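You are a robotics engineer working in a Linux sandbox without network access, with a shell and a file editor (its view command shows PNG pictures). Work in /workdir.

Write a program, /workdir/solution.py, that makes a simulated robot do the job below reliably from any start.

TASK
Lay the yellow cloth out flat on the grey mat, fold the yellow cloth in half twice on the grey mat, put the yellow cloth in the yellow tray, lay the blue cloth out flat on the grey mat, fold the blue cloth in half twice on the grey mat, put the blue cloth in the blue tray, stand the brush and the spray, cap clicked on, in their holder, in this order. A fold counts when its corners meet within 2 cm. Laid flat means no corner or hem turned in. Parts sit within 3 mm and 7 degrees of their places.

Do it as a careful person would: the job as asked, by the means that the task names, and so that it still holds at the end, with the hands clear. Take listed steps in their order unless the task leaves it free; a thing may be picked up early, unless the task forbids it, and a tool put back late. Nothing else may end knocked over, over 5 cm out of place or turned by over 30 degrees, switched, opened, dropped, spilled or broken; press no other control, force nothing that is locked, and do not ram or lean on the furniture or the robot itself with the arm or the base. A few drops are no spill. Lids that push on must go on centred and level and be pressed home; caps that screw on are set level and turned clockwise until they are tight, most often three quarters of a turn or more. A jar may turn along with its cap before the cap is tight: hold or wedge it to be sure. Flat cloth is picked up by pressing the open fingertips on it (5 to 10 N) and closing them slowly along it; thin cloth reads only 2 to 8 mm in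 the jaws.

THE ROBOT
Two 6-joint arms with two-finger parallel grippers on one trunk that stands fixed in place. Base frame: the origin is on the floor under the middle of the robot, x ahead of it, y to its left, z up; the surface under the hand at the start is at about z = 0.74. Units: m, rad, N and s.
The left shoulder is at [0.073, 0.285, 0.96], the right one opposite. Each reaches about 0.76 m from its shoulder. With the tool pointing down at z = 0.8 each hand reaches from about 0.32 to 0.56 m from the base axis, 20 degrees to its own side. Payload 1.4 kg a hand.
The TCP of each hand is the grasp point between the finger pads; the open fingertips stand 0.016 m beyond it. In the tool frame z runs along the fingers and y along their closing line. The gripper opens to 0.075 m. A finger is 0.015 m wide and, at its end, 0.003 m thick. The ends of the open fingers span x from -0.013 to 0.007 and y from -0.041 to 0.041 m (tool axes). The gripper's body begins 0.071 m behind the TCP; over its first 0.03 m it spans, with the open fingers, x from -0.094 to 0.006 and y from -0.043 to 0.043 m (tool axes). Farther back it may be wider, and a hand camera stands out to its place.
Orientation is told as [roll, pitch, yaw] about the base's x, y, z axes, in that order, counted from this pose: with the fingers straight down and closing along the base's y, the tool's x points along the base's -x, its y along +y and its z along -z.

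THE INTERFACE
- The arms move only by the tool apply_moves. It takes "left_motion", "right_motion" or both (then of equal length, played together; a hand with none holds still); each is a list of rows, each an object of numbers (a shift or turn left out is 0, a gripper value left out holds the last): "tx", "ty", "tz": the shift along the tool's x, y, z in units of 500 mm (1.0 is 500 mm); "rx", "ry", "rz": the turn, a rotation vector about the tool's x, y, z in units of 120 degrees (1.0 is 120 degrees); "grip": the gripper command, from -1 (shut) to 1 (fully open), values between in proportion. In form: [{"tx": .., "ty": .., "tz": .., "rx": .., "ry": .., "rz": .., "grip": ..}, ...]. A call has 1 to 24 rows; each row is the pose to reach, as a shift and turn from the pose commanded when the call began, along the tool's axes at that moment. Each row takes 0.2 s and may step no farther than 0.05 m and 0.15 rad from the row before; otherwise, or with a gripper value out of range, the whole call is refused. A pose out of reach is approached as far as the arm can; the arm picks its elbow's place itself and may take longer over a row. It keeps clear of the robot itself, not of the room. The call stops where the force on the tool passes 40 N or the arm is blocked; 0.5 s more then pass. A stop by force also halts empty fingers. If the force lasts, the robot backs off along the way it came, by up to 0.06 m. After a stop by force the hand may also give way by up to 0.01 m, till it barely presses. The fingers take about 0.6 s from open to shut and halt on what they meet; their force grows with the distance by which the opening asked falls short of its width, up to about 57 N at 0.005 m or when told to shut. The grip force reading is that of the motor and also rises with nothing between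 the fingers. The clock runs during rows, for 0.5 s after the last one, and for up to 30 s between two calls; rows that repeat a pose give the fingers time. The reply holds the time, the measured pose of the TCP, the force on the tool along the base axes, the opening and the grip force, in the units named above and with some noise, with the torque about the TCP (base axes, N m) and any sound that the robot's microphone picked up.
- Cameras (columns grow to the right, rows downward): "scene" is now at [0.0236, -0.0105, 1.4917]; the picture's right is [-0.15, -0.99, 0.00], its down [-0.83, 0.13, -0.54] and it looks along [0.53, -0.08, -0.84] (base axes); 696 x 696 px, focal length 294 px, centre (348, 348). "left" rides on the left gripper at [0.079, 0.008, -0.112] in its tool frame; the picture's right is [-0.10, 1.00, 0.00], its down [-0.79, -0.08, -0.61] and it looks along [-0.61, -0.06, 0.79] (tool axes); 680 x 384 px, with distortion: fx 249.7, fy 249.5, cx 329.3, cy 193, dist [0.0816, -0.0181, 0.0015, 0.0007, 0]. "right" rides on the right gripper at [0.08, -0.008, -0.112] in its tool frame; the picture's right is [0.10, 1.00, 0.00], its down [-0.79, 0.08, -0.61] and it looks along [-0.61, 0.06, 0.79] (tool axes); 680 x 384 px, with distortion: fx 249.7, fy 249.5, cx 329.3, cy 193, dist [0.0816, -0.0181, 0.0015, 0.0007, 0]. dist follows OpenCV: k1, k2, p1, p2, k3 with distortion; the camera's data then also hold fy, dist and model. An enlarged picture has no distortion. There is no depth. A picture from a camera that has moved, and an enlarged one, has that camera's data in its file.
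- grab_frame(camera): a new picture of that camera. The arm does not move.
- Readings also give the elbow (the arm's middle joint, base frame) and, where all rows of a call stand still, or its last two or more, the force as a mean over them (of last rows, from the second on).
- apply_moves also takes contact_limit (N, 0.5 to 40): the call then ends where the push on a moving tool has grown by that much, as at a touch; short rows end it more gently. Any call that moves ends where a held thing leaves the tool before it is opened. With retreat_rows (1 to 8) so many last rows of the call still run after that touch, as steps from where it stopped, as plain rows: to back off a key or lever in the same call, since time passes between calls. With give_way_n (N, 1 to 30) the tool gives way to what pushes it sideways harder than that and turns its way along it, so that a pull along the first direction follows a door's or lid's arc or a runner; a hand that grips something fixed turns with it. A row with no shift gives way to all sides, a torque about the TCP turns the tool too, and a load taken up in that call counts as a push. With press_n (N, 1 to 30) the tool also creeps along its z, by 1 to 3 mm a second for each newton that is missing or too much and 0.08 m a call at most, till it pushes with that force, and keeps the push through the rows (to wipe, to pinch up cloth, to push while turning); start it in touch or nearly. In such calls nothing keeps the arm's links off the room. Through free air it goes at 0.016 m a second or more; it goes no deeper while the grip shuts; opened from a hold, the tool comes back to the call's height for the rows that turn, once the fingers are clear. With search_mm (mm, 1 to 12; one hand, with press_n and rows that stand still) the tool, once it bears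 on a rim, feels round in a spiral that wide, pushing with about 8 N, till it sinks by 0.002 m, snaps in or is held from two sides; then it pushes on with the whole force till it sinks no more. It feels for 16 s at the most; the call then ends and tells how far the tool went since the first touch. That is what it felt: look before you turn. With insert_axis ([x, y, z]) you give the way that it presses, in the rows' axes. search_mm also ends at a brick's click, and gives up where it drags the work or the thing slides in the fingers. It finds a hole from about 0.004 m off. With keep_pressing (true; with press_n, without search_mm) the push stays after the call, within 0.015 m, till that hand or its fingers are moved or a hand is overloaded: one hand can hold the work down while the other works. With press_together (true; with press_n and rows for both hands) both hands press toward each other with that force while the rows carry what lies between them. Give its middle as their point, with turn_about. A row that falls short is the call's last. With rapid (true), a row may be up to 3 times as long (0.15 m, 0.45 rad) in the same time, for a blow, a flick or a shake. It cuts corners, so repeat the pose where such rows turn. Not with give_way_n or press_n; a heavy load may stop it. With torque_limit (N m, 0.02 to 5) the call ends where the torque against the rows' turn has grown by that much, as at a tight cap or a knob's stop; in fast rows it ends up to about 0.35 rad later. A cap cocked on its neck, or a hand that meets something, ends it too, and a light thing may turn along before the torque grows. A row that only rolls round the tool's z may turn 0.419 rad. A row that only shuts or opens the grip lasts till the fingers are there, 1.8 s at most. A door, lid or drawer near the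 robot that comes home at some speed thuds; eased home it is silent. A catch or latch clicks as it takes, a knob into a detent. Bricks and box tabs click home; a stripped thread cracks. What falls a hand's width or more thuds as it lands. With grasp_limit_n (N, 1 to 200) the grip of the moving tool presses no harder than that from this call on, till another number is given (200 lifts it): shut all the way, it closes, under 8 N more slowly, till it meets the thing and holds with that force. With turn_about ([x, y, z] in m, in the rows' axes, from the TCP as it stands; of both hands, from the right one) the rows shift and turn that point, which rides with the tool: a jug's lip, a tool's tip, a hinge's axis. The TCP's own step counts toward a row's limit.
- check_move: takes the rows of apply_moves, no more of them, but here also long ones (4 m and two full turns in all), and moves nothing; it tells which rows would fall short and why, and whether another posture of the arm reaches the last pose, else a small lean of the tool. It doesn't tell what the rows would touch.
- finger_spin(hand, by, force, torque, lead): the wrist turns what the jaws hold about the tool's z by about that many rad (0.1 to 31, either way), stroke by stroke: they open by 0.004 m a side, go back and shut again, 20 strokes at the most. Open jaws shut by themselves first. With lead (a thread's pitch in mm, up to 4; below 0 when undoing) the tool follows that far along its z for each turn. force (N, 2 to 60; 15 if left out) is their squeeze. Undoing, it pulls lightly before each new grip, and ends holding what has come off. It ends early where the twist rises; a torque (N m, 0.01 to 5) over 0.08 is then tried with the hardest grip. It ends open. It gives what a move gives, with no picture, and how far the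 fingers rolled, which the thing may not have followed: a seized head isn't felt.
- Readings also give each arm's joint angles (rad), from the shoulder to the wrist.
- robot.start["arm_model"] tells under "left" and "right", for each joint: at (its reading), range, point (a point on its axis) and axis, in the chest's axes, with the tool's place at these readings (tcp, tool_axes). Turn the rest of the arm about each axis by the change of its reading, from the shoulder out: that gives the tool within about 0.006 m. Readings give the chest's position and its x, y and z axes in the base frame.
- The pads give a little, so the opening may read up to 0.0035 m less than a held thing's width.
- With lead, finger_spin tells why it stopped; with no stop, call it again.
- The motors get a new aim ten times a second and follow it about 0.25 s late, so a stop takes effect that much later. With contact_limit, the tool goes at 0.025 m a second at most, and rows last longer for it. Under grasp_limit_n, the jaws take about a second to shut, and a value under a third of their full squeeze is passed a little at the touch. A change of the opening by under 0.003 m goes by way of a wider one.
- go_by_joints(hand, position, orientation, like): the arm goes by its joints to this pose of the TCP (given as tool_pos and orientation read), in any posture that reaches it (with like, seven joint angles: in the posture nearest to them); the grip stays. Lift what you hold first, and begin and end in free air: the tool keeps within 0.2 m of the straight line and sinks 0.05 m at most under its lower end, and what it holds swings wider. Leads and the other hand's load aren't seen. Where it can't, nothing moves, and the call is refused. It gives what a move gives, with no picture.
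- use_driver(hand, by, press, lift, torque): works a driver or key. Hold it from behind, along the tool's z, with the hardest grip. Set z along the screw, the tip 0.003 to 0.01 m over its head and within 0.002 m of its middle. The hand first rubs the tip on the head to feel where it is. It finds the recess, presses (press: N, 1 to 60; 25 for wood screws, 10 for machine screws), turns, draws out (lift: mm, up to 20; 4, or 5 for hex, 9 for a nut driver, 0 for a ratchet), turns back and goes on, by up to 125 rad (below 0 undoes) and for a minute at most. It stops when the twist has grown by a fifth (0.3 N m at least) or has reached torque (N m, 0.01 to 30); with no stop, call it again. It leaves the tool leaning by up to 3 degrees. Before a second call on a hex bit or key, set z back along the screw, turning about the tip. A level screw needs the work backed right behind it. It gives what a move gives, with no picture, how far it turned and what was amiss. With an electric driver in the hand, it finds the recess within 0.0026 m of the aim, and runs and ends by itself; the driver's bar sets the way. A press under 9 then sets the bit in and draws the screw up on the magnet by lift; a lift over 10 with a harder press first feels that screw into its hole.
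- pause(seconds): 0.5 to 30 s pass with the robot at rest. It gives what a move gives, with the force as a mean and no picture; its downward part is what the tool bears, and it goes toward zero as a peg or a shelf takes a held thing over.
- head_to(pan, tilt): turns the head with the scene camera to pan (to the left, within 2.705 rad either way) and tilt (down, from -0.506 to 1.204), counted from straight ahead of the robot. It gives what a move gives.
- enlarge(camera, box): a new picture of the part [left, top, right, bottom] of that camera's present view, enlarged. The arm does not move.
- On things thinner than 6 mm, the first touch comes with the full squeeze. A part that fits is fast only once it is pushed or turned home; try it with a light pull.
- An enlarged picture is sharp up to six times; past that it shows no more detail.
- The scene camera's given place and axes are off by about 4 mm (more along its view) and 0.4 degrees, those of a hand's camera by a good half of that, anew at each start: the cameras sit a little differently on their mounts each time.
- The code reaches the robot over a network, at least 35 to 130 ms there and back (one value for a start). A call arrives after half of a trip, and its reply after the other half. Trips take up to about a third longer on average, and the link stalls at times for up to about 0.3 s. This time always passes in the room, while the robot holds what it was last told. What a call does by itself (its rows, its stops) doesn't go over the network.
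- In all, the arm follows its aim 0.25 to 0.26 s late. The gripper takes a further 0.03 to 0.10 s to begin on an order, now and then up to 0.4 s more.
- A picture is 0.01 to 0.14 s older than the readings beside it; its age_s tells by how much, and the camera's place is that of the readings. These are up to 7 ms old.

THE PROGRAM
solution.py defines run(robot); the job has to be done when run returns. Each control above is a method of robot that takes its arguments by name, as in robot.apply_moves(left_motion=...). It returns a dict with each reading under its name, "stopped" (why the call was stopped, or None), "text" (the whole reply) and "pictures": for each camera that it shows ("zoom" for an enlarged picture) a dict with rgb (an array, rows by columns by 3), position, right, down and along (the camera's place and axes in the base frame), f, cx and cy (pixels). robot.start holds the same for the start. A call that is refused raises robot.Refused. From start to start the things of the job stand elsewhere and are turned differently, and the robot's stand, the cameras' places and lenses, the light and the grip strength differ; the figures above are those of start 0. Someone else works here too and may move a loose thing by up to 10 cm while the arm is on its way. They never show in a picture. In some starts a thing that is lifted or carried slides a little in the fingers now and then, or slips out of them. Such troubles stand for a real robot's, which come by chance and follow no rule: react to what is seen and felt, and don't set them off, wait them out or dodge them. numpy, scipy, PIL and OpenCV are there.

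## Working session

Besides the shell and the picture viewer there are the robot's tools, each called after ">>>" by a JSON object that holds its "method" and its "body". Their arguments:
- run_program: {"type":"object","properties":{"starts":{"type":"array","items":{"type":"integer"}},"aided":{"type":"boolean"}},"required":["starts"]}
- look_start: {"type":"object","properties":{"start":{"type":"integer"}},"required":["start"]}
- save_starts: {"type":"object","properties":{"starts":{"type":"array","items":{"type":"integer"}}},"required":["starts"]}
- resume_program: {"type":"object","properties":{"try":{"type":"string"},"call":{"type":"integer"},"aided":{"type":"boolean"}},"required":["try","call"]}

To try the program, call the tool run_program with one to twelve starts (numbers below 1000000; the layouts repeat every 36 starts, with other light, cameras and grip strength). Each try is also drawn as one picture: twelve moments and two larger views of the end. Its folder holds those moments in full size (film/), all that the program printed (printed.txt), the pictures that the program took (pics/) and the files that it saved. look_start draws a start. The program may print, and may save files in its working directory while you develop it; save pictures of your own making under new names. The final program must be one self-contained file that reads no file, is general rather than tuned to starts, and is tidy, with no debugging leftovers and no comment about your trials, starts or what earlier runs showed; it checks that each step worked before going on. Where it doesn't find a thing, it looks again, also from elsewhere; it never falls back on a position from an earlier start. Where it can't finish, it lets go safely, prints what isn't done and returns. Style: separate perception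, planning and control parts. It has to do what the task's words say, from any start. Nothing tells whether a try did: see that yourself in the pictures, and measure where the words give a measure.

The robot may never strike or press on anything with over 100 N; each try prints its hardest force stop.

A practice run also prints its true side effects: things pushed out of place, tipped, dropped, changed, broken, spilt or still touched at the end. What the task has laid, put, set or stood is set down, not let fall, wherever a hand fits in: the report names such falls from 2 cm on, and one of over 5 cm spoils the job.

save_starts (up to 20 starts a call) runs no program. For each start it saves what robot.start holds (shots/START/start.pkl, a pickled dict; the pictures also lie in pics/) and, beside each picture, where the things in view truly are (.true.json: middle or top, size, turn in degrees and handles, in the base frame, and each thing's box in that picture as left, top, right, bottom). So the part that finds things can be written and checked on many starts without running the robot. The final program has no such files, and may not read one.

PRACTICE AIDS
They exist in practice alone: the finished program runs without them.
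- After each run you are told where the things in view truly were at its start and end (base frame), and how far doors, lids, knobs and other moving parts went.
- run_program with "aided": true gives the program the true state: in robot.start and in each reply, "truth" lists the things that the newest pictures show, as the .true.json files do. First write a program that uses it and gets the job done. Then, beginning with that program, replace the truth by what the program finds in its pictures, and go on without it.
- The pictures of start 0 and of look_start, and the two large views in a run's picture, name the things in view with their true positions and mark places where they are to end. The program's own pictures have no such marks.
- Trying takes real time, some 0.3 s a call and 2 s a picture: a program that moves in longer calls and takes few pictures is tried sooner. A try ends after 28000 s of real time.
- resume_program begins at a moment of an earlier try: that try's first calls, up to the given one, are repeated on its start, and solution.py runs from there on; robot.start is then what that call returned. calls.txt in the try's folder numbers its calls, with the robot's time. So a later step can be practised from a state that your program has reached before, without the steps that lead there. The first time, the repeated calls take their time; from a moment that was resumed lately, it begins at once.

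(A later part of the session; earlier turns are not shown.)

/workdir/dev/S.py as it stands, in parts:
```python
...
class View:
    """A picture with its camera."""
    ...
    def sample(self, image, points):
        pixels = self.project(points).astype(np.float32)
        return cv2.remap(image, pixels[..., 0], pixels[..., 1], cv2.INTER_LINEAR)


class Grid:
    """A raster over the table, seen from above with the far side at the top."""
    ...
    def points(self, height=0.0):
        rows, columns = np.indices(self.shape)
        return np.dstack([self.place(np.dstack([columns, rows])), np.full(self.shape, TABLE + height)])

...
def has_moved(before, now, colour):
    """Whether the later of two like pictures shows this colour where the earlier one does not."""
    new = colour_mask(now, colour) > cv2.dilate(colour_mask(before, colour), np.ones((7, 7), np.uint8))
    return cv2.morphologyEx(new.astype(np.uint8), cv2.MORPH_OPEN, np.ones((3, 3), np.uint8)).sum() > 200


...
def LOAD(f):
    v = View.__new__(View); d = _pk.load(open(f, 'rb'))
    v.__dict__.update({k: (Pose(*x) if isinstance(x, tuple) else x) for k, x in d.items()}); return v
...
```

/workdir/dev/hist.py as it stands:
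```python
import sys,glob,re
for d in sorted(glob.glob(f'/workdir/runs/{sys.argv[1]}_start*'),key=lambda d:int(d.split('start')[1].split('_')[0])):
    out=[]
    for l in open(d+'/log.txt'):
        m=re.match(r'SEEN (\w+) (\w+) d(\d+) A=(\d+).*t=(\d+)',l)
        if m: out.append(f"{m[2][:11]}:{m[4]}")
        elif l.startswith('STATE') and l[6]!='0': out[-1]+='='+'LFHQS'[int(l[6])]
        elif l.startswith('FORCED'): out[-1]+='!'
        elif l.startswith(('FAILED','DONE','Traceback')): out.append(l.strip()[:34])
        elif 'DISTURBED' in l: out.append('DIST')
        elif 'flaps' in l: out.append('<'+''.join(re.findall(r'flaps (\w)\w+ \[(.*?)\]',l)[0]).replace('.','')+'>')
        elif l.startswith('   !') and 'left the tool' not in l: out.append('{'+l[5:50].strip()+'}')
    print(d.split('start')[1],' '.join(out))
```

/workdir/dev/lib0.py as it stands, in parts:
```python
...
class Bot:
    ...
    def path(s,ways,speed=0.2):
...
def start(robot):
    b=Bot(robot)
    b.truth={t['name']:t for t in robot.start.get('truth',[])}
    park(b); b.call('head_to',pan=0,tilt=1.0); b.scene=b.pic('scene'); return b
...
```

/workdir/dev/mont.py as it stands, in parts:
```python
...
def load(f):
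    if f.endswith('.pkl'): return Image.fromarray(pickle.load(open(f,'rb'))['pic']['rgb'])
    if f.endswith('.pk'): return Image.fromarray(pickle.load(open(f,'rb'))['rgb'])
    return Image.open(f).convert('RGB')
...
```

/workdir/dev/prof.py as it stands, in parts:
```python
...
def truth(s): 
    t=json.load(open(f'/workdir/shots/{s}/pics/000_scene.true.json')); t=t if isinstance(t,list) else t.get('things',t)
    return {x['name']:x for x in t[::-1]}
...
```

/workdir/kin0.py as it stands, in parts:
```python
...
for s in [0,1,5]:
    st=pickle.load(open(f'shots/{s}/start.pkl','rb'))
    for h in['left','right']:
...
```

```bash
cd /workdir; python3 dev/hist.py 033; ls runs | tail -20; ls runs/033_start12 | head -80
```

```text
0 heap:293 drag:503 stretch:599 stretch:620 corner_lift:632 hang:632=F fold1:319=H <l109  95> <r87 93> fold2:187 span:183 drag:255 hang:267 hang:389 span:342 hang:473 FAILED time
1 heap:168 drag:579 hang:554 hang:601 {99 apply_moves right hand out of reach, appro} {100 apply_moves right hand out of reach, appr} stretch:643=F fold1:327 span:312 hang:269 hang:131 drag:244 hang:403 hang:626! fold1:319=H <l117 103> <r101 115> fold2:170! FAILED time
2 heap:266 drag:590 shift:605 hang:528 {91 apply_moves left hand out of reach, approa} span:287 hang:259 drag:167 drag:233 span:339 hang:339 hang:339 drag:220 span:362 hang:583! hang:534 FAILED time
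4 heap:220 drag:596 hang:637=F fold1:321! <l105  97> <r101 133> <r115 135> {111 apply_moves stopped in row 6 (right hand)} {112 apply_moves stopped in row 7 (right hand)} <r133 133> {114 apply_moves stopped in row 7 (right hand)} fold1:307 hang:342 hang:301 hang:304 span:395 hang:593! fold1:332! <l109 101> <r 81 119> {258 apply_moves stopped in row 3 (left hand):} fold2:209!=S DONE [#287 t=428.9 real=1567]
5 heap:292 drag:300 drag:581 stretch:617 shift:616 stretch:631 corner_lift:634 corner_lift:632 hang:553 span:299 drag:111 drag:173 span:282 {242 apply_moves left hand out of reach, appro} drag:216 {255 apply_moves left hand out of reach, appro} span:270 FAILED time
6 heap:288 drag:628=F hang:619 stretch:633 drag:253 span:388 span:408 drag:220 span:257 drag:179 span:305 drag:351 span:389 FAILED time
7 heap:198 drag:384 hang:602 stretch:595 {98 apply_moves stopped in row 11 (left hand):} hang:576 hang:582 stretch:630 corner_lift:626 hang:598 hang:593 stretch:633 hang:569 stretch:630! fold1:336! <l111 103> <r101 125> <r 87 135> fold2:190! FAILED time
9 heap:302 drag:559 hang:638 corner_lift:638 corner_pull:618 stretch:626 corner_lift:624 corner_lift:629 corner_lift:624 hang:644 shift:643=F fold1:334! <l113 121> <r117 111> <l107  99> <r89 99> fold2:175!=S DONE [#273 t=369.9 real=1198]
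10 heap:177 drag:287 drag:346 hang:633 corner_lift:636 hang:623 stretch:641 corner_lift:642 corner_lift:639 hang:641 corner_lift:632 hang:644! fold1:324! <l107  91> <r 99 103> fold2:172!=S DONE [#278 t=426.4 real=1417]
12 heap:305 drag:627 hang:641=F fold1:328=H <l103  87> <r77 97> fold2:170 hang:322 hang:312 span:342 hang:608 stretch:615! fold1:341! <l113  87> <r 73 107> fold2:188! fold2:188! Traceback (most recent call last):
15 heap:177 drag:302 span:202 hang:537 drag:225 drag:133 span:136 drag:160 span:294 drag:172 drag:305 span:337 hang:435 drag:425 FAILED time
24 heap:146 drag:435 hang:645 corner_lift:648 corner_pull:636=F fold1:321! {124 apply_moves stopped in row 8 (left hand):} <l111 111> <r113 123> {127 apply_moves stopped in row 7 (right hand)} <r 77 105> fold2:171 span:193 drag:225 hang:362 span:292 {238 apply_moves stopped in row 5 (right hand)} hang:320 drag:252 FAILED time
026_start0
026_start7
027_start0
028_start0
029_start0
030_start0
031_start0
032_start0
033_start0
033_start1
033_start10
033_start12
033_start15
033_start2
033_start24
033_start4
033_start5
033_start6
033_start7
033_start9
cal.pk
calls.txt
d001_items.pk
d002_heap.pk
d003_heap.jpg
d004_drag.pk
d005_drag.jpg
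d006_hang.pk
d007_hang.jpg
d008_fold1.pk
d009_fold1.jpg
d010_flaps.pk
d011_flaps.pk
d012_snap_lifted.jpg
d013_air.jpg
d014_snap_down.jpg
d015_snap_free.jpg
d016_fold2.pk
d017_fold2.jpg
d018_hang.pk
d019_hang.jpg
d020_hang.pk
d021_hang.jpg
d022_span.pk
d023_span.jpg
d024_hang.pk
d025_hang.jpg
d026_stretch.pk
d027_stretch.jpg
d028_fold1.pk
d029_fold1.jpg
d030_flaps.pk
d031_flaps.pk
d032_snap_lifted.jpg
d033_air.jpg
d034_snap_down.jpg
d035_snap_free.jpg
d036_fold2.pk
d037_fold2.jpg
d038_fold2.pk
d039_fold2.jpg
film
film.png
log.txt
pics
printed.txt
solution.py
texts.txt
```

```bash
cd /workdir && cat dev/shade.py dev/seq.py dev/mo.py; grep -h "SEEN.*fold1" runs/033_*/log.txt | cut -c1-150; python3 dev/shade.py 4 0.0007 $(ls runs/033_*/d*_fold1.pk)
```

```text
"""shade.py cols files.pk : rectified high-contrast views of cloths."""
import sys,glob; sys.path.insert(0,'/workdir/dev')
from S import *
ims=[]; cols=int(sys.argv[1]); step=float(sys.argv[2])
for f in sys.argv[3:]:
    v=LOAD(f); col='yellow' if colour_mask(v,'yellow').sum()>colour_mask(v,'blue').sum() else 'blue'
    c=find_cloth(v,col); q=Quad(c); k=int(q.lengths.argmax()); u=unit(q.corners[(k+1)%4]-q.corners[k]); u=u*np.sign(-u[1]); n=left_of(u)
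    a,b=np.meshgrid(np.arange(-0.15,0.15,step) if 'fold2' not in f else np.arange(-0.085,0.085,step),np.arange(0.085,-0.085,-step))
    P=q.middle+a[...,None]*u+b[...,None]*n
    im=v.sample(v.rgb,np.dstack([P,np.full(a.shape,TABLE+0.002)])).astype(np.float32)
    g=im.max(-1); h,w=g.shape; g=np.clip((g/np.median(g[h//3:-h//3,w//3:-w//3])-1)*400+170,0,255).astype(np.uint8)
    g=cv2.cvtColor(g,cv2.COLOR_GRAY2BGR); cv2.putText(g,f.split('/')[-2][9:]+' '+f.split('/')[-1][:4],(3,14),0,0.5,(255,0,255),1); ims.append(g)
W=max(i.shape[1] for i in ims); ims=[np.pad(i,((0,0),(0,W-i.shape[1]),(0,0))) for i in ims]
while len(ims)%cols: ims.append(ims[0]*0)
cv2.imwrite('/tmp/a.png',np.vstack([np.hstack(ims[k:k+cols]) for k in range(0,len(ims),cols)]))
"""seq.py out run starts pattern width maxcols: one row per start."""
import sys,glob,re
from PIL import Image,ImageDraw
out,run,starts,pat,w,mc=sys.argv[1:7]; w=int(w); mc=int(mc); rows=[]
for s in starts.split(','):
    fs=[f for f in sorted(glob.glob(f'/workdir/runs/{run}_start{s}/d*.jpg')) if re.search(pat,f.split('/')[-1])]
    rows+=[(s,fs[k:k+mc]) for k in range(0,len(fs),mc)]
W=Image.new('RGB',(w*max(len(f) for _,f in rows),w*len(rows)))
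for r,(s,fs) in enumerate(rows):
    for c,f in enumerate(fs):
        i=Image.open(f).convert('RGB'); k=w/max(i.size); i=i.resize((int(i.size[0]*k),int(i.size[1]*k)),Image.LANCZOS); ImageDraw.Draw(i).text((2,1),s+' '+f.split('/')[-1][1:-4],fill=(255,80,255)); W.paste(i,(c*w,r*w))
W.save(out)
"""mo.py cols width files... -> /tmp/a.png (rows as high as their highest picture)"""
import sys
from PIL import Image,ImageDraw
cols,w=int(sys.argv[1]),int(sys.argv[2]); ims=[]
for f in sys.argv[3:]:
    i=Image.open(f).convert('RGB'); i=i.resize((w,int(i.size[1]*w/i.size[0])),Image.LANCZOS); p=f.split('/'); ImageDraw.Draw(i).text((2,1),p[-2].replace('start','')+' '+p[-1][1:-4],fill=(255,80,255)); ims.append(i)
rows=[ims[k:k+cols] for k in range(0,len(ims),cols)]; H=[max(i.size[1] for i in r) for r in rows]
W=Image.new('RGB',(w*min(cols,len(ims)),sum(H)))
for r,row in enumerate(rows):
    for c,i in enumerate(row): W.paste(i,(c*w,sum(H[:r])))
W.save('/tmp/a.png')
SEEN yellow fold1 d017 A=319 len [261, 119, 256, 134] cgap [6, 11, 6, 2] hgap 6 tips [1.0, 0.0, 0.9, 0.9] over -24 [#130 t=197.0 real=556]
SEEN blue fold1 d013 A=327 len [125, 262, 126, 274] cgap [22, 10, 7, 7] hgap 17 tips [0.0, 0.1, 0.9, 1.0] over -22 [#122 t=187.5 real=556]
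SEEN blue fold1 d027 A=319 len [124, 261, 124, 256] cgap [6, 2, 8, 5] hgap 4 tips [0.2, 0.7, 0.4, 0.9] over -27 [#246 t=411.0 real=1439]
SEEN blue fold1 d035 A=324 len [130, 262, 125, 253] cgap [2, 2, 10, 2] hgap 4 tips [0.9, 1.0, 1.0, 1.0] over -14 [#236 t=367.9 real=1164]
SEEN yellow fold1 d009 A=328 len [257, 130, 255, 126] cgap [2, 4, 1, 0] hgap 2 tips [1.0, 1.0, 0.6, 1.0] over -10 [#90 t=134.5 real=370]
SEEN yellow fold1 d029 A=341 len [255, 120, 256, 147] cgap [2, 3, 3, 6] hgap 6 tips [1.0, 1.0, 0.7, 0.8] over -5 [#221 t=349.0 real=1200]
SEEN blue fold1 d015 A=321 len [251, 123, 266, 128] cgap [4, 7, 9, 12] hgap 4 tips [0.7, 0.7, 0.5, 0.0] over -21 [#117 t=175.0 real=554]
SEEN blue fold1 d009 A=321 len [126, 247, 127, 262] cgap [9, 4, 2, 4] hgap 10 tips [0.6, 0.9, 0.2, 0.9] over -24 [#89 t=129.2 real=368]
SEEN blue fold1 d015 A=307 len [229, 134, 236, 136] cgap [15, 2, 10, 5] hgap 17 tips [0.0, 0.3, 0.9, 0.8] over -25 [#118 t=171.9 real=558]
SEEN blue fold1 d027 A=332 len [144, 251, 111, 270] cgap [11, 5, 8, 13] hgap 9 tips [1.0, 0.6, 0.8, 0.0] over -24 [#234 t=361.3 real=1294]
SEEN blue fold1 d031 A=336 len [129, 260, 132, 258] cgap [5, 10, 5, 6] hgap 9 tips [0.7, 0.8, 0.2, 0.9] over -26 [#256 t=391.2 real=1540]
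SEEN yellow fold1 d033 A=334 len [262, 130, 254, 130] cgap [3, 6, 0, 1] hgap 4 tips [1.0, 0.9, 0.5, 0.8] over -8 [#221 t=309.8 real=903]
```

View /tmp/a.png

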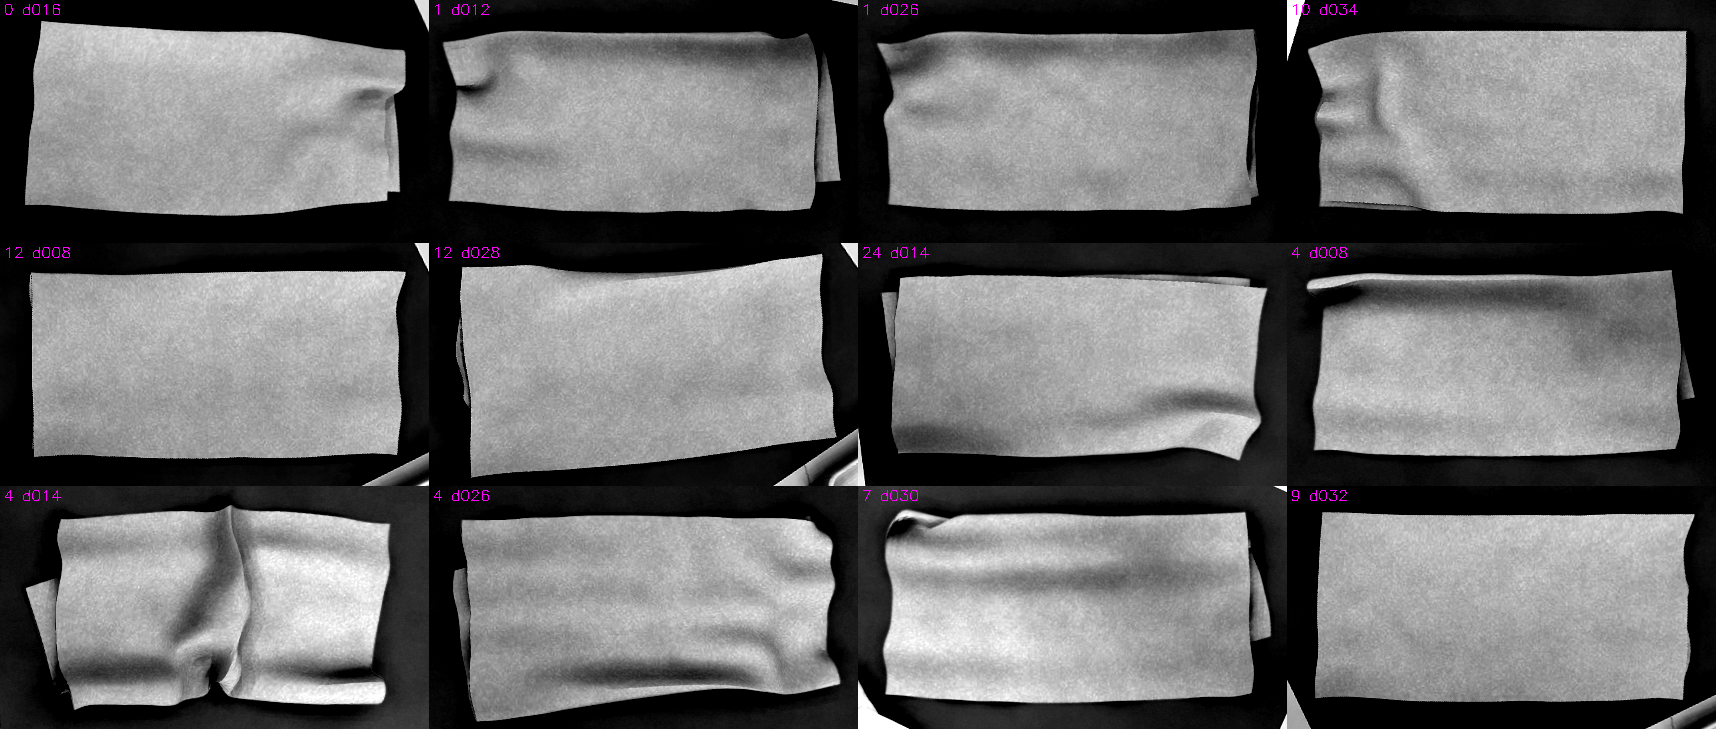

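```bash
cd /workdir && for s in 7 5 6 2 1 9 10 12; do echo "== $s"; grep -E "^ hem|pressed|spread|SEEN.* hang| gap" runs/033_start$s/log.txt | awk '/^ hem/{h=$NF" "$(NF-1); next} /gap [0-9]/&&!/SEEN/{g=$2; next} /pressed/{p=$0; next} /spread/{s=$0; next} /SEEN/{ if (substr($5,3)+0>520) {print h, "gap", g; print p; print s; print substr($0,1,110)} }' | sed -e 's/ g=[0-9]*//g' -e 's/ t=[0-9.]*//' ; done | cut -c1-170 | head -100
```

```text
== 7
1.0) (np.float64(-1.0), gap 0.231
 pressed l [0.435 0.115] z=2.9 tilt=0.2 w=2.2 F=[ 3. -2.  2.] | r [ 0.435 -0.115] z=2.3 tilt=-0.0 w=2.5 F=[-5. -2.  6.] #65
 spread l [0.395 0.116] z=3.2 tilt=1.5 w=49.8 F=[ 4. -1.  3.] | r [ 0.408 -0.111] z=1.3 tilt=-2.1 w=49.7 F=[4. 1. 7.] #66
SEEN blue hang d007 A=602 len [216, 252, 258, 263] cgap [12, 1, 7, 3] hgap 13 tips [0.0, 0.9, 0.6, 1.0] over -
1.0) (np.float64(-1.0), gap 0.231
 pressed l [0.519 0.115] z=3.4 tilt=-0.1 w=2.0 F=[ 3. -1.  6.] | r [ 0.519 -0.117] z=1.5 tilt=0.2 w=2.3 F=[3. 2. 3.] #97
 spread l [0.536 0.112] z=6.2 tilt=-8.9 w=43.3 F=[12. -4.  3.] | r [ 0.539 -0.116] z=5.4 tilt=9.4 w=43.5 F=[6. 0. 0.] #98
SEEN blue hang d011 A=576 len [221, 252, 242, 254] cgap [3, 2, 20, 2] hgap 16 tips [1.0, 0.4, 0.0, 1.0] over -
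1.0) (np.float64(-1.0), gap 0.234
 pressed l [0.433 0.119] z=3.4 tilt=0.0 w=2.7 F=[ 4. -2.  6.] | r [ 0.439 -0.113] z=2.0 tilt=-1.1 w=1.8 F=[3. 1. 3.] #117
 spread l [0.406 0.116] z=4.4 tilt=3.4 w=49.2 F=[ 4. -2.  6.] | r [ 0.405 -0.113] z=1.0 tilt=-1.8 w=49.8 F=[4. 0. 4.] #118
SEEN blue hang d013 A=582 len [213, 252, 255, 252] cgap [2, 5, 16, 4] hgap 14 tips [0.0, 1.0, 0.0, 1.0] over -
1.0) (np.float64(-1.0), gap 0.231
 pressed l [0.522 0.116] z=5.5 tilt=0.1 w=1.1 F=[-0.  1. 10.] | r [ 0.522 -0.116] z=2.5 tilt=-0.6 w=2.3 F=[-3.  0.  4.] #168
 spread l [0.561 0.115] z=4.4 tilt=-5.0 w=50.0 F=[-4. -1. 20.] | r [ 0.553 -0.117] z=-2.2 tilt=8.4 w=49.6 F=[ 2. -1. 24.] #169
SEEN blue hang d021 A=598 len [227, 249, 260, 257] cgap [2, 7, 33, 2] hgap 22 tips [0.8, 0.9, 0.0, 1.0] over -
1.0) (np.float64(-1.0), gap 0.236
 pressed l [0.433 0.119] z=3.4 tilt=-0.5 w=1.6 F=[0. 0. 6.] | r [ 0.439 -0.116] z=1.5 tilt=-1.1 w=1.8 F=[-0. -1.  7.] #188
 spread l [0.407 0.114] z=4.2 tilt=3.5 w=50.0 F=[ 4. -1.  8.] | r [ 0.421 -0.116] z=1.9 tilt=-3.4 w=49.8 F=[7. 2. 9.] #189
SEEN blue hang d023 A=593 len [219, 256, 257, 251] cgap [3, 7, 10, 3] hgap 7 tips [1.0, 0.5, 1.0, 1.0] over -9
1.0) (np.float64(-1.0), gap 0.236
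 pressed l [0.434 0.119] z=4.5 tilt=0.0 w=2.1 F=[-0.  1.  9.] | r [ 0.441 -0.114] z=2.3 tilt=-1.5 w=1.9 F=[6. 2. 3.] #220
 spread l [0.413 0.113] z=4.7 tilt=4.6 w=49.9 F=[4. 1. 8.] | r [ 0.406 -0.116] z=2.2 tilt=-2.2 w=49.7 F=[4. 0. 4.] #221
SEEN blue hang d027 A=569 len [204, 258, 249, 254] cgap [1, 7, 12, 5] hgap 6 tips [0.8, 0.5, 0.4, 1.0] over 3 
== 5
1.0) (np.float64(-1.0), gap 0.204
 pressed l [0.353 0.099] z=2.9 tilt=1.0 w=2.2 F=[-1.  0.  5.] | r [ 0.349 -0.1  ] z=5.0 tilt=-0.2 w=2.1 F=[ 2.  2. 13.] #161
 spread l [0.311 0.102] z=1.7 tilt=1.2 w=50.1 F=[ 1. -0.  5.] | r [ 0.33  -0.088] z=2.7 tilt=-3.5 w=49.6 F=[ 6. -1. 10.] #162
SEEN yellow hang d023 A=553 len [251, 214, 256, 226] cgap [6, 12, 12, 1] hgap 21 tips [1.0, 0.0, 0.1, 1.0] ove
== 6
None inf gap 0.226
 pressed l [0.521 0.112] z=6.2 tilt=-1.2 w=1.7 F=[-5.  1.  5.] | r [ 0.523 -0.111] z=4.5 tilt=-1.5 w=2.2 F=[6. 2. 4.] #68
 spread l [0.487 0.119] z=0.9 tilt=-2.2 w=50.4 F=[ 5. -1.  3.] | r [ 0.482 -0.117] z=3.0 tilt=-2.0 w=49.7 F=[4. 2. 2.] #69
SEEN yellow hang d007 A=619 len [254, 255, 238, 253] cgap [0, 2, 6, 11] hgap 7 tips [1.0, 1.0, 0.2, 0.8] over 
== 2
None inf gap 0.227
 pressed l [0.492 0.208] z=4.0 tilt=0.5 w=1.9 F=[-4.  1.  3.] | r [ 0.491 -0.018] z=2.2 tilt=0.3 w=1.6 F=[-3. -1.  7.] #73
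 spread l [0.449 0.21 ] z=1.7 tilt=0.8 w=50.0 F=[ 0. -0.  2.] | r [ 0.465 -0.019] z=1.6 tilt=2.2 w=49.8 F=[6. 2. 6.] #74
SEEN yellow hang d009 A=528 len [183, 254, 229, 258] cgap [1, 1, 17, 5] hgap 20 tips [0.2, 1.0, 0.0, 0.0] over
1.0) (np.float64(-1.0), gap 0.235
 pressed l [0.491 0.212] z=3.5 tilt=0.5 w=1.5 F=[-1. -0.  2.] | r [ 0.49 -0.02] z=2.4 tilt=-0.3 w=0.8 F=[4. 4. 2.] #211
 spread l [0.451 0.214] z=1.9 tilt=1.2 w=50.3 F=[5. 1. 3.] | r [ 0.454 -0.02 ] z=2.3 tilt=-1.3 w=49.7 F=[6. 3. 4.] #212
SEEN yellow hang d029 A=583 len [248, 258, 250, 221] cgap [3, 2, 33, 9] hgap 21 tips [0.2, 0.9, 0.0, 0.1] over
1.0) (np.float64(-1.0), gap 0.229
 pressed l [0.491 0.21 ] z=1.9 tilt=0.4 w=1.9 F=[-4.  0.  4.] | r [ 0.49  -0.017] z=3.0 tilt=-0.7 w=1.7 F=[-3. -2.  4.] #230
 spread l [0.451 0.211] z=1.3 tilt=1.2 w=50.2 F=[ 4. -2.  2.] | r [ 0.45  -0.017] z=2.2 tilt=-0.8 w=49.9 F=[6. 2. 3.] #231
SEEN yellow hang d031 A=534 len [268, 265, 252, 168] cgap [12, 8, 36, 1] hgap 24 tips [0.0, 1.0, 0.0, 0.3] ove
== 1
1.0) (np.float64(-1.0), gap 0.232
 pressed l [0.382 0.219] z=3.8 tilt=0.9 w=1.8 F=[ 1. -2.  4.] | r [ 0.378 -0.01 ] z=3.6 tilt=-0.0 w=2.1 F=[0. 1. 6.] #66
 spread l [0.34  0.221] z=0.8 tilt=1.3 w=50.2 F=[4. 0. 2.] | r [ 0.347 -0.012] z=1.7 tilt=-1.6 w=50.0 F=[4. 2. 7.] #67
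SEEN blue hang d007 A=554 len [196, 259, 229, 255] cgap [4, 0, 9, 5] hgap 25 tips [0.0, 0.9, 0.8, 0.0] over -1
1.0) (np.float64(1.0), gap 0.236
 pressed l [0.461 0.221] z=2.6 tilt=0.0 w=1.6 F=[ 4. -2.  5.] | r [ 0.465 -0.014] z=1.3 tilt=0.1 w=1.8 F=[1. 0. 5.] #85
 spread l [0.518 0.222] z=2.8 tilt=-1.2 w=49.5 F=[-7.  1.  5.] | r [ 0.52  -0.013] z=1.5 tilt=1.1 w=49.8 F=[-12.  -5.   5.] #86
SEEN blue hang d009 A=601 len [253, 253, 225, 258] cgap [5, 5, 2, 5] hgap 6 tips [0.4, 1.0, 0.8, 1.0] over -19
1.0) (np.float64(-1.0), gap 0.204
 pressed l [0.378 0.206] z=1.7 tilt=0.1 w=2.2 F=[ 4. -1.  5.] | r [0.379 0.004] z=1.4 tilt=-0.4 w=1.9 F=[3. 4. 6.] #222
 spread l [0.342 0.206] z=1.9 tilt=1.9 w=49.6 F=[4. 0. 5.] | r [0.353 0.006] z=2.1 tilt=-2.8 w=49.9 F=[4. 2. 8.] #223
SEEN blue hang d025 A=626 len [257, 256, 248, 248] cgap [1, 24, 5, 3] hgap 10 tips [0.9, 0.0, 0.9, 0.7] over -
== 9
1.0) (np.float64(-1.0), gap 0.212
 pressed l [0.499 0.155] z=2.2 tilt=0.2 w=1.7 F=[ 6. -2.  3.] | r [ 0.5   -0.056] z=3.5 tilt=-0.7 w=1.9 F=[2. 1. 3.] #69
 spread l [0.457 0.157] z=2.1 tilt=0.8 w=49.8 F=[ 4. -0.  3.] | r [ 0.46  -0.056] z=2.8 tilt=-1.3 w=49.9 F=[4. 1. 3.] #70
SEEN yellow hang d007 A=638 len [258, 250, 248, 259] cgap [1, 14, 1, 14] hgap 4 tips [1.0, 0.0, 0.9, 0.0] over
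1.0) (np.float64(-1.0), gap 0.232
 pressed l [0.5   0.164] z=1.9 tilt=0.4 w=2.0 F=[ 7. -2.  4.] | r [ 0.501 -0.067] z=2.5 tilt=-0.7 w=2.2 F=[1. 0. 3.] #187
 spread l [0.459 0.167] z=2.0 tilt=1.1 w=49.7 F=[ 5. -1.  3.] | r [ 0.458 -0.067] z=2.4 tilt=-1.0 w=49.7 F=[6. 2. 4.] #188
SEEN yellow hang d029 A=644 len [256, 251, 252, 258] cgap [1, 7, 1, 2] hgap 2 tips [0.9, 0.4, 0.9, 1.0] over 2
== 10
0.55) (np.float64(1.0), gap 0.223
 pressed l [0.454 0.259] z=1.8 tilt=0.1 w=2.0 F=[ 2. -1.  7.] | r [0.454 0.039] z=3.8 tilt=-0.0 w=1.7 F=[4. 2. 5.] #75
 spread l [0.507 0.268] z=2.7 tilt=-1.3 w=49.6 F=[-6. -0.  6.] | r [0.512 0.04 ] z=3.9 tilt=1.0 w=50.0 F=[-9. -4.  5.] #76
SEEN blue hang d009 A=633 len [256, 252, 249, 254] cgap [2, 4, 3, 16] hgap 6 tips [0.9, 0.0, 0.9, 0.0] over -3
1.0) (np.float64(-1.0), gap 0.232
 pressed l [0.384 0.265] z=1.4 tilt=0.6 w=1.8 F=[ 3. -2.  4.] | r [0.385 0.036] z=3.5 tilt=-0.7 w=1.9 F=[-3. -5.  2.] #112
 spread l [0.344 0.268] z=2.0 tilt=1.6 w=50.1 F=[4. 0. 3.] | r [0.342 0.035] z=3.3 tilt=-0.9 w=50.1 F=[4. 3. 4.] #113
SEEN blue hang d015 A=623 len [252, 261, 254, 236] cgap [5, 3, 7, 2] hgap 6 tips [1.0, 1.0, 0.0, 0.9] over -28
1.0) (np.float64(-1.0), gap 0.236
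 pressed l [0.382 0.267] z=1.4 tilt=0.1 w=1.7 F=[ 0. -0.  3.] | r [0.383 0.031] z=3.1 tilt=0.1 w=2.1 F=[0. 0. 6.] #176
 spread l [0.342 0.27 ] z=1.8 tilt=1.1 w=50.1 F=[4. 0. 3.] | r [0.354 0.034] z=3.4 tilt=-2.2 w=50.2 F=[5. 3. 9.] #177
SEEN blue hang d027 A=641 len [258, 260, 254, 248] cgap [4, 3, 24, 1] hgap 6 tips [1.0, 0.9, 0.0, 0.9] over -2
1.0) (np.float64(-1.0), gap 0.236
 pressed l [0.382 0.267] z=1.6 tilt=-0.1 w=1.8 F=[-1.  0.  3.] | r [0.383 0.031] z=2.7 tilt=-0.1 w=1.7 F=[-4. -5.  7.] #214
 spread l [0.34  0.269] z=1.6 tilt=0.7 w=49.8 F=[4. 0. 3.] | r [0.355 0.033] z=3.4 tilt=-2.1 w=50.2 F=[5. 4. 8.] #215
SEEN blue hang d033 A=644 len [260, 258, 251, 251] cgap [2, 4, 21, 3] hgap 5 tips [1.0, 0.9, 0.0, 0.9] over -2
== 12
1.0) (np.float64(-1.0), gap 0.235
 pressed l [0.404 0.167] z=1.5 tilt=0.1 w=1.8 F=[ 2. -2.  3.] | r [ 0.404 -0.068] z=1.4 tilt=-0.2 w=2.1 F=[4. 2. 3.] #68
 spread l [0.364 0.165] z=2.0 tilt=1.1 w=49.8 F=[4. 0. 3.] | r [ 0.363 -0.068] z=1.7 tilt=-0.8 w=50.5 F=[4. 2. 3.] #69
SEEN yellow hang d007 A=641 len [255, 251, 252, 258] cgap [1, 8, 1, 4] hgap 5 tips [0.9, 0.7, 0.9, 1.0] over -
1.0) (np.float64(-1.0), gap 0.215
 pressed l [0.41  0.154] z=7.3 tilt=1.0 w=1.8 F=[ 0. -1.  6.] | r [ 0.408 -0.057] z=2.2 tilt=-0.7 w=1.8 F=[ 0. -0.  4.] #186
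 spread l [0.367 0.156] z=2.0 tilt=1.5 w=49.6 F=[ 4. -0.  5.] | r [ 0.368 -0.053] z=2.1 tilt=-1.2 w=50.1 F=[4. 0. 4.] #187
SEEN yellow hang d025 A=608 len [237, 245, 259, 249] cgap [2, 2, 21, 4] hgap 11 tips [0.8, 0.9, 0.0, 1.0] over
```

```bash
cd /workdir && python3 dev/mo.py 9 210 $(for s in 5 10 15 7 24 0 1 2 6; do ls runs/033_start$s/d*.jpg | grep -E "heap|drag|hang|span|shift|stretch" | head -3; done | awk '{a[NR]=$0} END{for(r=0;r<3;r++) for(c=0;c<9;c++) print a[c*3+r+1]}')
```

```text
(no output)
```

View /tmp/a.png

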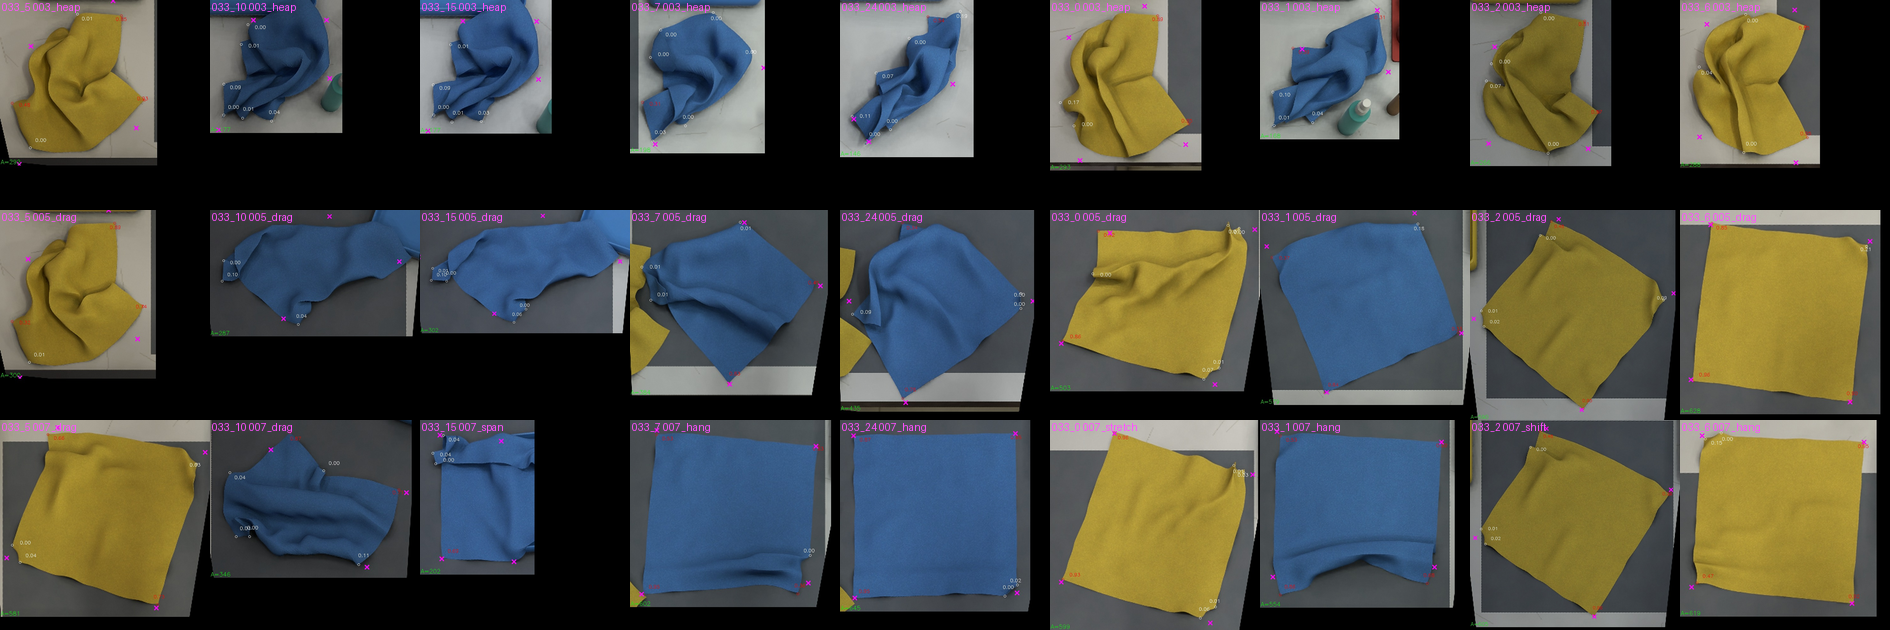

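```bash
cd /workdir && cat > /tmp/v.py <<'E'
import sys; sys.path.insert(0,'/workdir/dev')
from S import *
ims=[]
for f in sys.argv[1:]:
    v=LOAD(f); ims.append(cv2.resize(np.clip(v.rgb.astype(np.float32)**0.8*3.3,0,255).astype(np.uint8),(560,560))[...,::-1])
cv2.imwrite('/tmp/a.png',np.hstack(ims))
E
python3 /tmp/v.py runs/033_start10/d002_heap.pk runs/033_start10/d004_drag.pk runs/033_start15/d004_drag.pk; grep -E "drag|landed|carried" runs/033_start10/log.txt | head -8 | cut -c1-200; cat runs/033_start10/printed.txt | tail -12 | cut -c1-400
```

```text
 drag 0.055 left [ 0.358 -0.08 ] [0.471 0.281 0.752] 4
 landed 7.0 l [ 0.358 -0.081] z=4.1 tilt=-0.0 w=39.8 g=0 F=[ 4. -1. 10.] t=52.1 #41 miss [[0.2, -1.1]]
 carried l [0.472 0.279] z=14.3 tilt=-0.3 w=2.2 g=57 F=[-2. -1.  1.] t=59.0 #43
SEEN blue drag d005 A=287 len [215, 138, 221, 180] cgap [1, 7, 16, 43] hgap 24 tips [0.0, 0.0, 0.0, 0.0] over 2 [#48 t=63.9 real=158]
 drag 0.27 left [0.403 0.178] [0.351 0.281 0.752] 6
 landed 7.0 l [0.402 0.178] z=1.1 tilt=-0.3 w=40.0 g=0 F=[-0.  2. 10.] t=70.4 #52 miss [[-1.0, -0.4]]
 carried l [0.348 0.282] z=12.3 tilt=-0.2 w=2.1 g=57 F=[-2. -2.  1.] t=79.4 #55
SEEN blue drag d007 A=346 len [132, 223, 168, 284] cgap [11, 13, 1, 51] hgap 23 tips [0.3, 0.7, 0.0, 0.0] over -19 [#60 t=84.5 real=231]
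```

View /tmp/a.png

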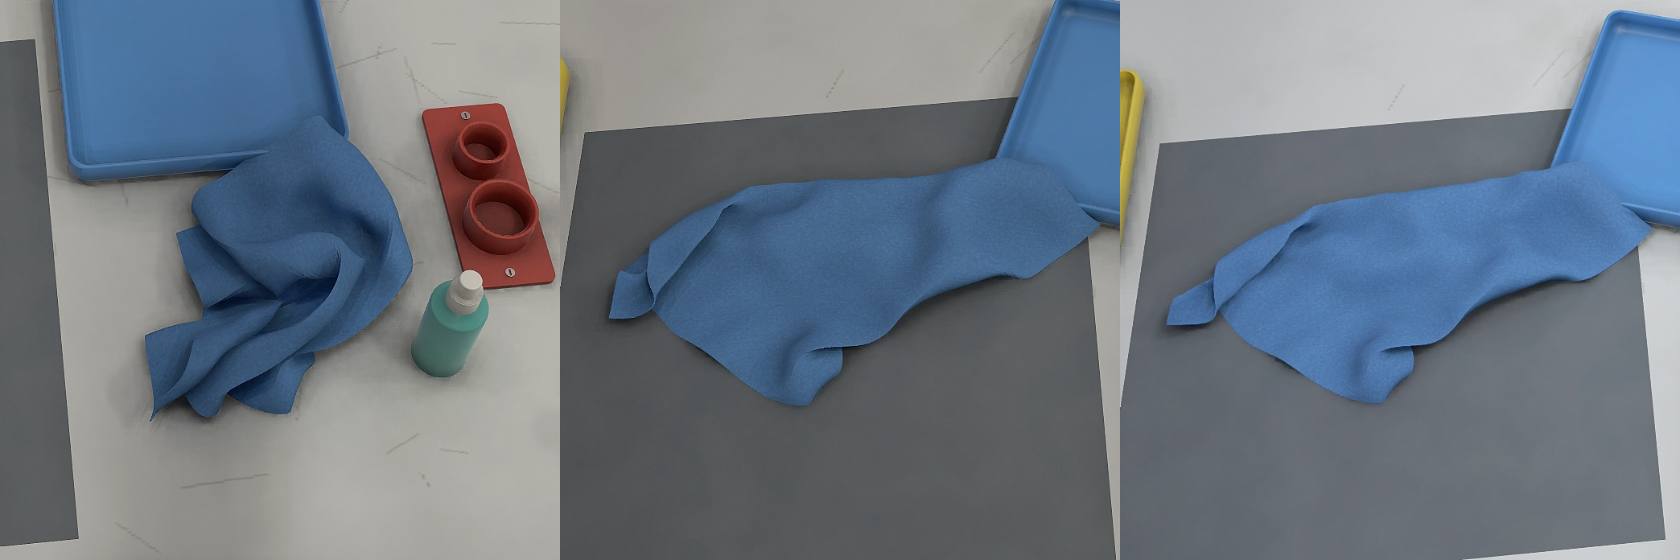

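```bash
cd /workdir && ls shots | tr '\n' ' '; ls shots/0 shots/0/pics; python3 - <<'E'
import json,glob
t=json.load(open(glob.glob('/workdir/shots/10/pics/*scene*.true.json')[0]))
for x in (t if isinstance(t,list) else t.get('things',t)): 
    if 'cloth' in x['name'] or 'tray' in x['name']: print(x)
E
```

```text
0 1 10 11 12 13 14 15 16 17 18 19 2 20 21 22 23 24 25 26 27 28 29 3 30 31 32 33 34 35 4 5 6 7 8 9 shots/0:
pics
start.pkl

shots/0/pics:
000_left.json
000_left.png
000_left.true.json
000_right.json
000_right.png
000_right.true.json
000_scene.json
000_scene.png
000_scene.true.json
{'name': 'yellow cloth', 'centre': [0.35, 0.493, 0.755], 'corners': [[0.3, 0.584, 0.756], [0.254, 0.44, 0.758], [0.438, 0.409, 0.741], [0.442, 0.52, 0.747]], 'top_z': 0.788, 'box': [186, 318, 252, 382]}
{'name': 'yellow tray', 'top': [0.573, 0.432, 0.744], 'size': [0.17, 0.17], 'yaw': -90.0}
{'name': 'blue cloth', 'centre': [0.4, -0.141, 0.752], 'corners': [[0.379, -0.059, 0.741], [0.322, -0.055, 0.749], [0.405, -0.22, 0.742], [0.502, -0.182, 0.77]], 'top_z': 0.786, 'box': [400, 343, 464, 402]}
{'name': 'blue tray', 'top': [0.573, -0.112, 0.744], 'size': [0.17, 0.17], 'yaw': -90.0}
{'name': 'blue tray', 'centre': [0.573, -0.112, 0.75], 'size': [0.176, 0.176, 0.02], 'yaw': -90.0, 'tilt': 0, 'foot_top_z': [0.74, 0.76], 'box': [397, 295, 458, 349]}
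{'name': 'yellow tray', 'centre': [0.573, 0.432, 0.75], 'size': [0.176, 0.176, 0.02], 'yaw': -90.0, 'tilt': 0, 'foot_top_z': [0.74, 0.76], 'box': [225, 268, 273, 318]}
```

```bash
cd /workdir && python3 - <<'E'
import json,glob,sys
sys.path.insert(0,'dev')
from S import *
import pickle
ims=[]
for s in range(36):
    t=json.load(open(f'/workdir/shots/{s}/pics/000_scene.true.json')); t=t if isinstance(t,list) else t['things']
    T={x['name']:x for x in t}
    if 'blue tray' not in T or 'blue cloth' not in T: print(s,'missing'); continue
    tr=np.array(T['blue tray'].get('centre',T['blue tray'].get('top'))); c=np.array(T['blue cloth']['corners']); d=abs(c[:,:2]-tr[:2]).max(1)-0.088
    y=T.get('yellow cloth'); dy=None
    if y and 'yellow tray' in T: dy=(abs(np.array(y['corners'])[:,:2]-np.array(T['yellow tray'].get('centre',T['yellow tray'].get('top')))[:2]).max(1)-0.088).min().round(3)
    print(s,'blue',d.min().round(3),c[d.argmin()][2],'yellow',dy, end=' | ')
    st=pickle.load(open(f'shots/{s}/start.pkl','rb')); v=View(st['pictures']['scene'])
    g=Grid(tr[:2]+[-0.12,-0.03],0.17,0.0017); im=v.sample(v.rgb,g.points(0.01)); cv2.putText(im,str(s),(3,16),0,0.6,(255,0,255),2); ims.append(im)
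while len(ims)%9: ims.append(ims[0]*0)
cv2.imwrite('/tmp/a.png',np.vstack([np.hstack(ims[k:k+9]) for k in range(0,len(ims),9)])[...,::-1])
E
```

```text
0 blue -0.017 0.77 yellow 0.037 | 1 blue 0.032 0.762 yellow 0.043 | 2 blue 0.036 0.755 yellow 0.026 | 3 blue -0.017 0.77 yellow 0.039 | 4 blue 0.033 0.753 yellow 0.02 | 5 blue -0.017 0.77 yellow 0.024 | 6 blue 0.06 0.748 yellow None | 7 blue 0.017 0.751 yellow 0.044 | 8 blue 0.026 0.755 yellow 0.045 | 9 blue -0.017 0.77 yellow None | 10 blue -0.017 0.77 yellow 0.043 | 11 blue 0.047 0.758 yellow 0.035 | 12 blue 0.025 0.747 yellow 0.031 | 13 blue -0.017 0.77 yellow 0.066 | 14 blue 0.04 0.754 yellow 0.048 | 15 blue -0.017 0.77 yellow 0.025 | 16 blue 0.034 0.749 yellow 0.027 | 17 blue -0.017 0.77 yellow 0.048 | 18 blue -0.017 0.77 yellow 0.035 | 19 blue -0.017 0.77 yellow 0.031 | 20 blue -0.017 0.77 yellow 0.029 | 21 blue 0.028 0.741 yellow 0.034 | 22 blue 0.061 0.744 yellow 0.035 | 23 blue 0.041 0.742 yellow 0.016 | 24 blue 0.022 0.741 yellow 0.046 | 25 blue -0.017 0.77 yellow 0.032 | 26 blue 0.025 0.746 yellow 0.034 | 27 blue 0.033 0.75 yellow 0.035 | 28 blue 0.021 0.76 yellow 0.038 | 29 blue -0.017 0.77 yellow 0.029 | 30 blue -0.017 0.77 yellow 0.064 | 31 blue 0.024 0.741 yellow 0.03 | 32 blue 0.028 0.751 yellow 0.053 | 33 blue 0.042 0.753 yellow 0.046 | 34 blue -0.017 0.77 yellow 0.045 | 35 blue 0.008 0.753 yellow 0.024 | 
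```

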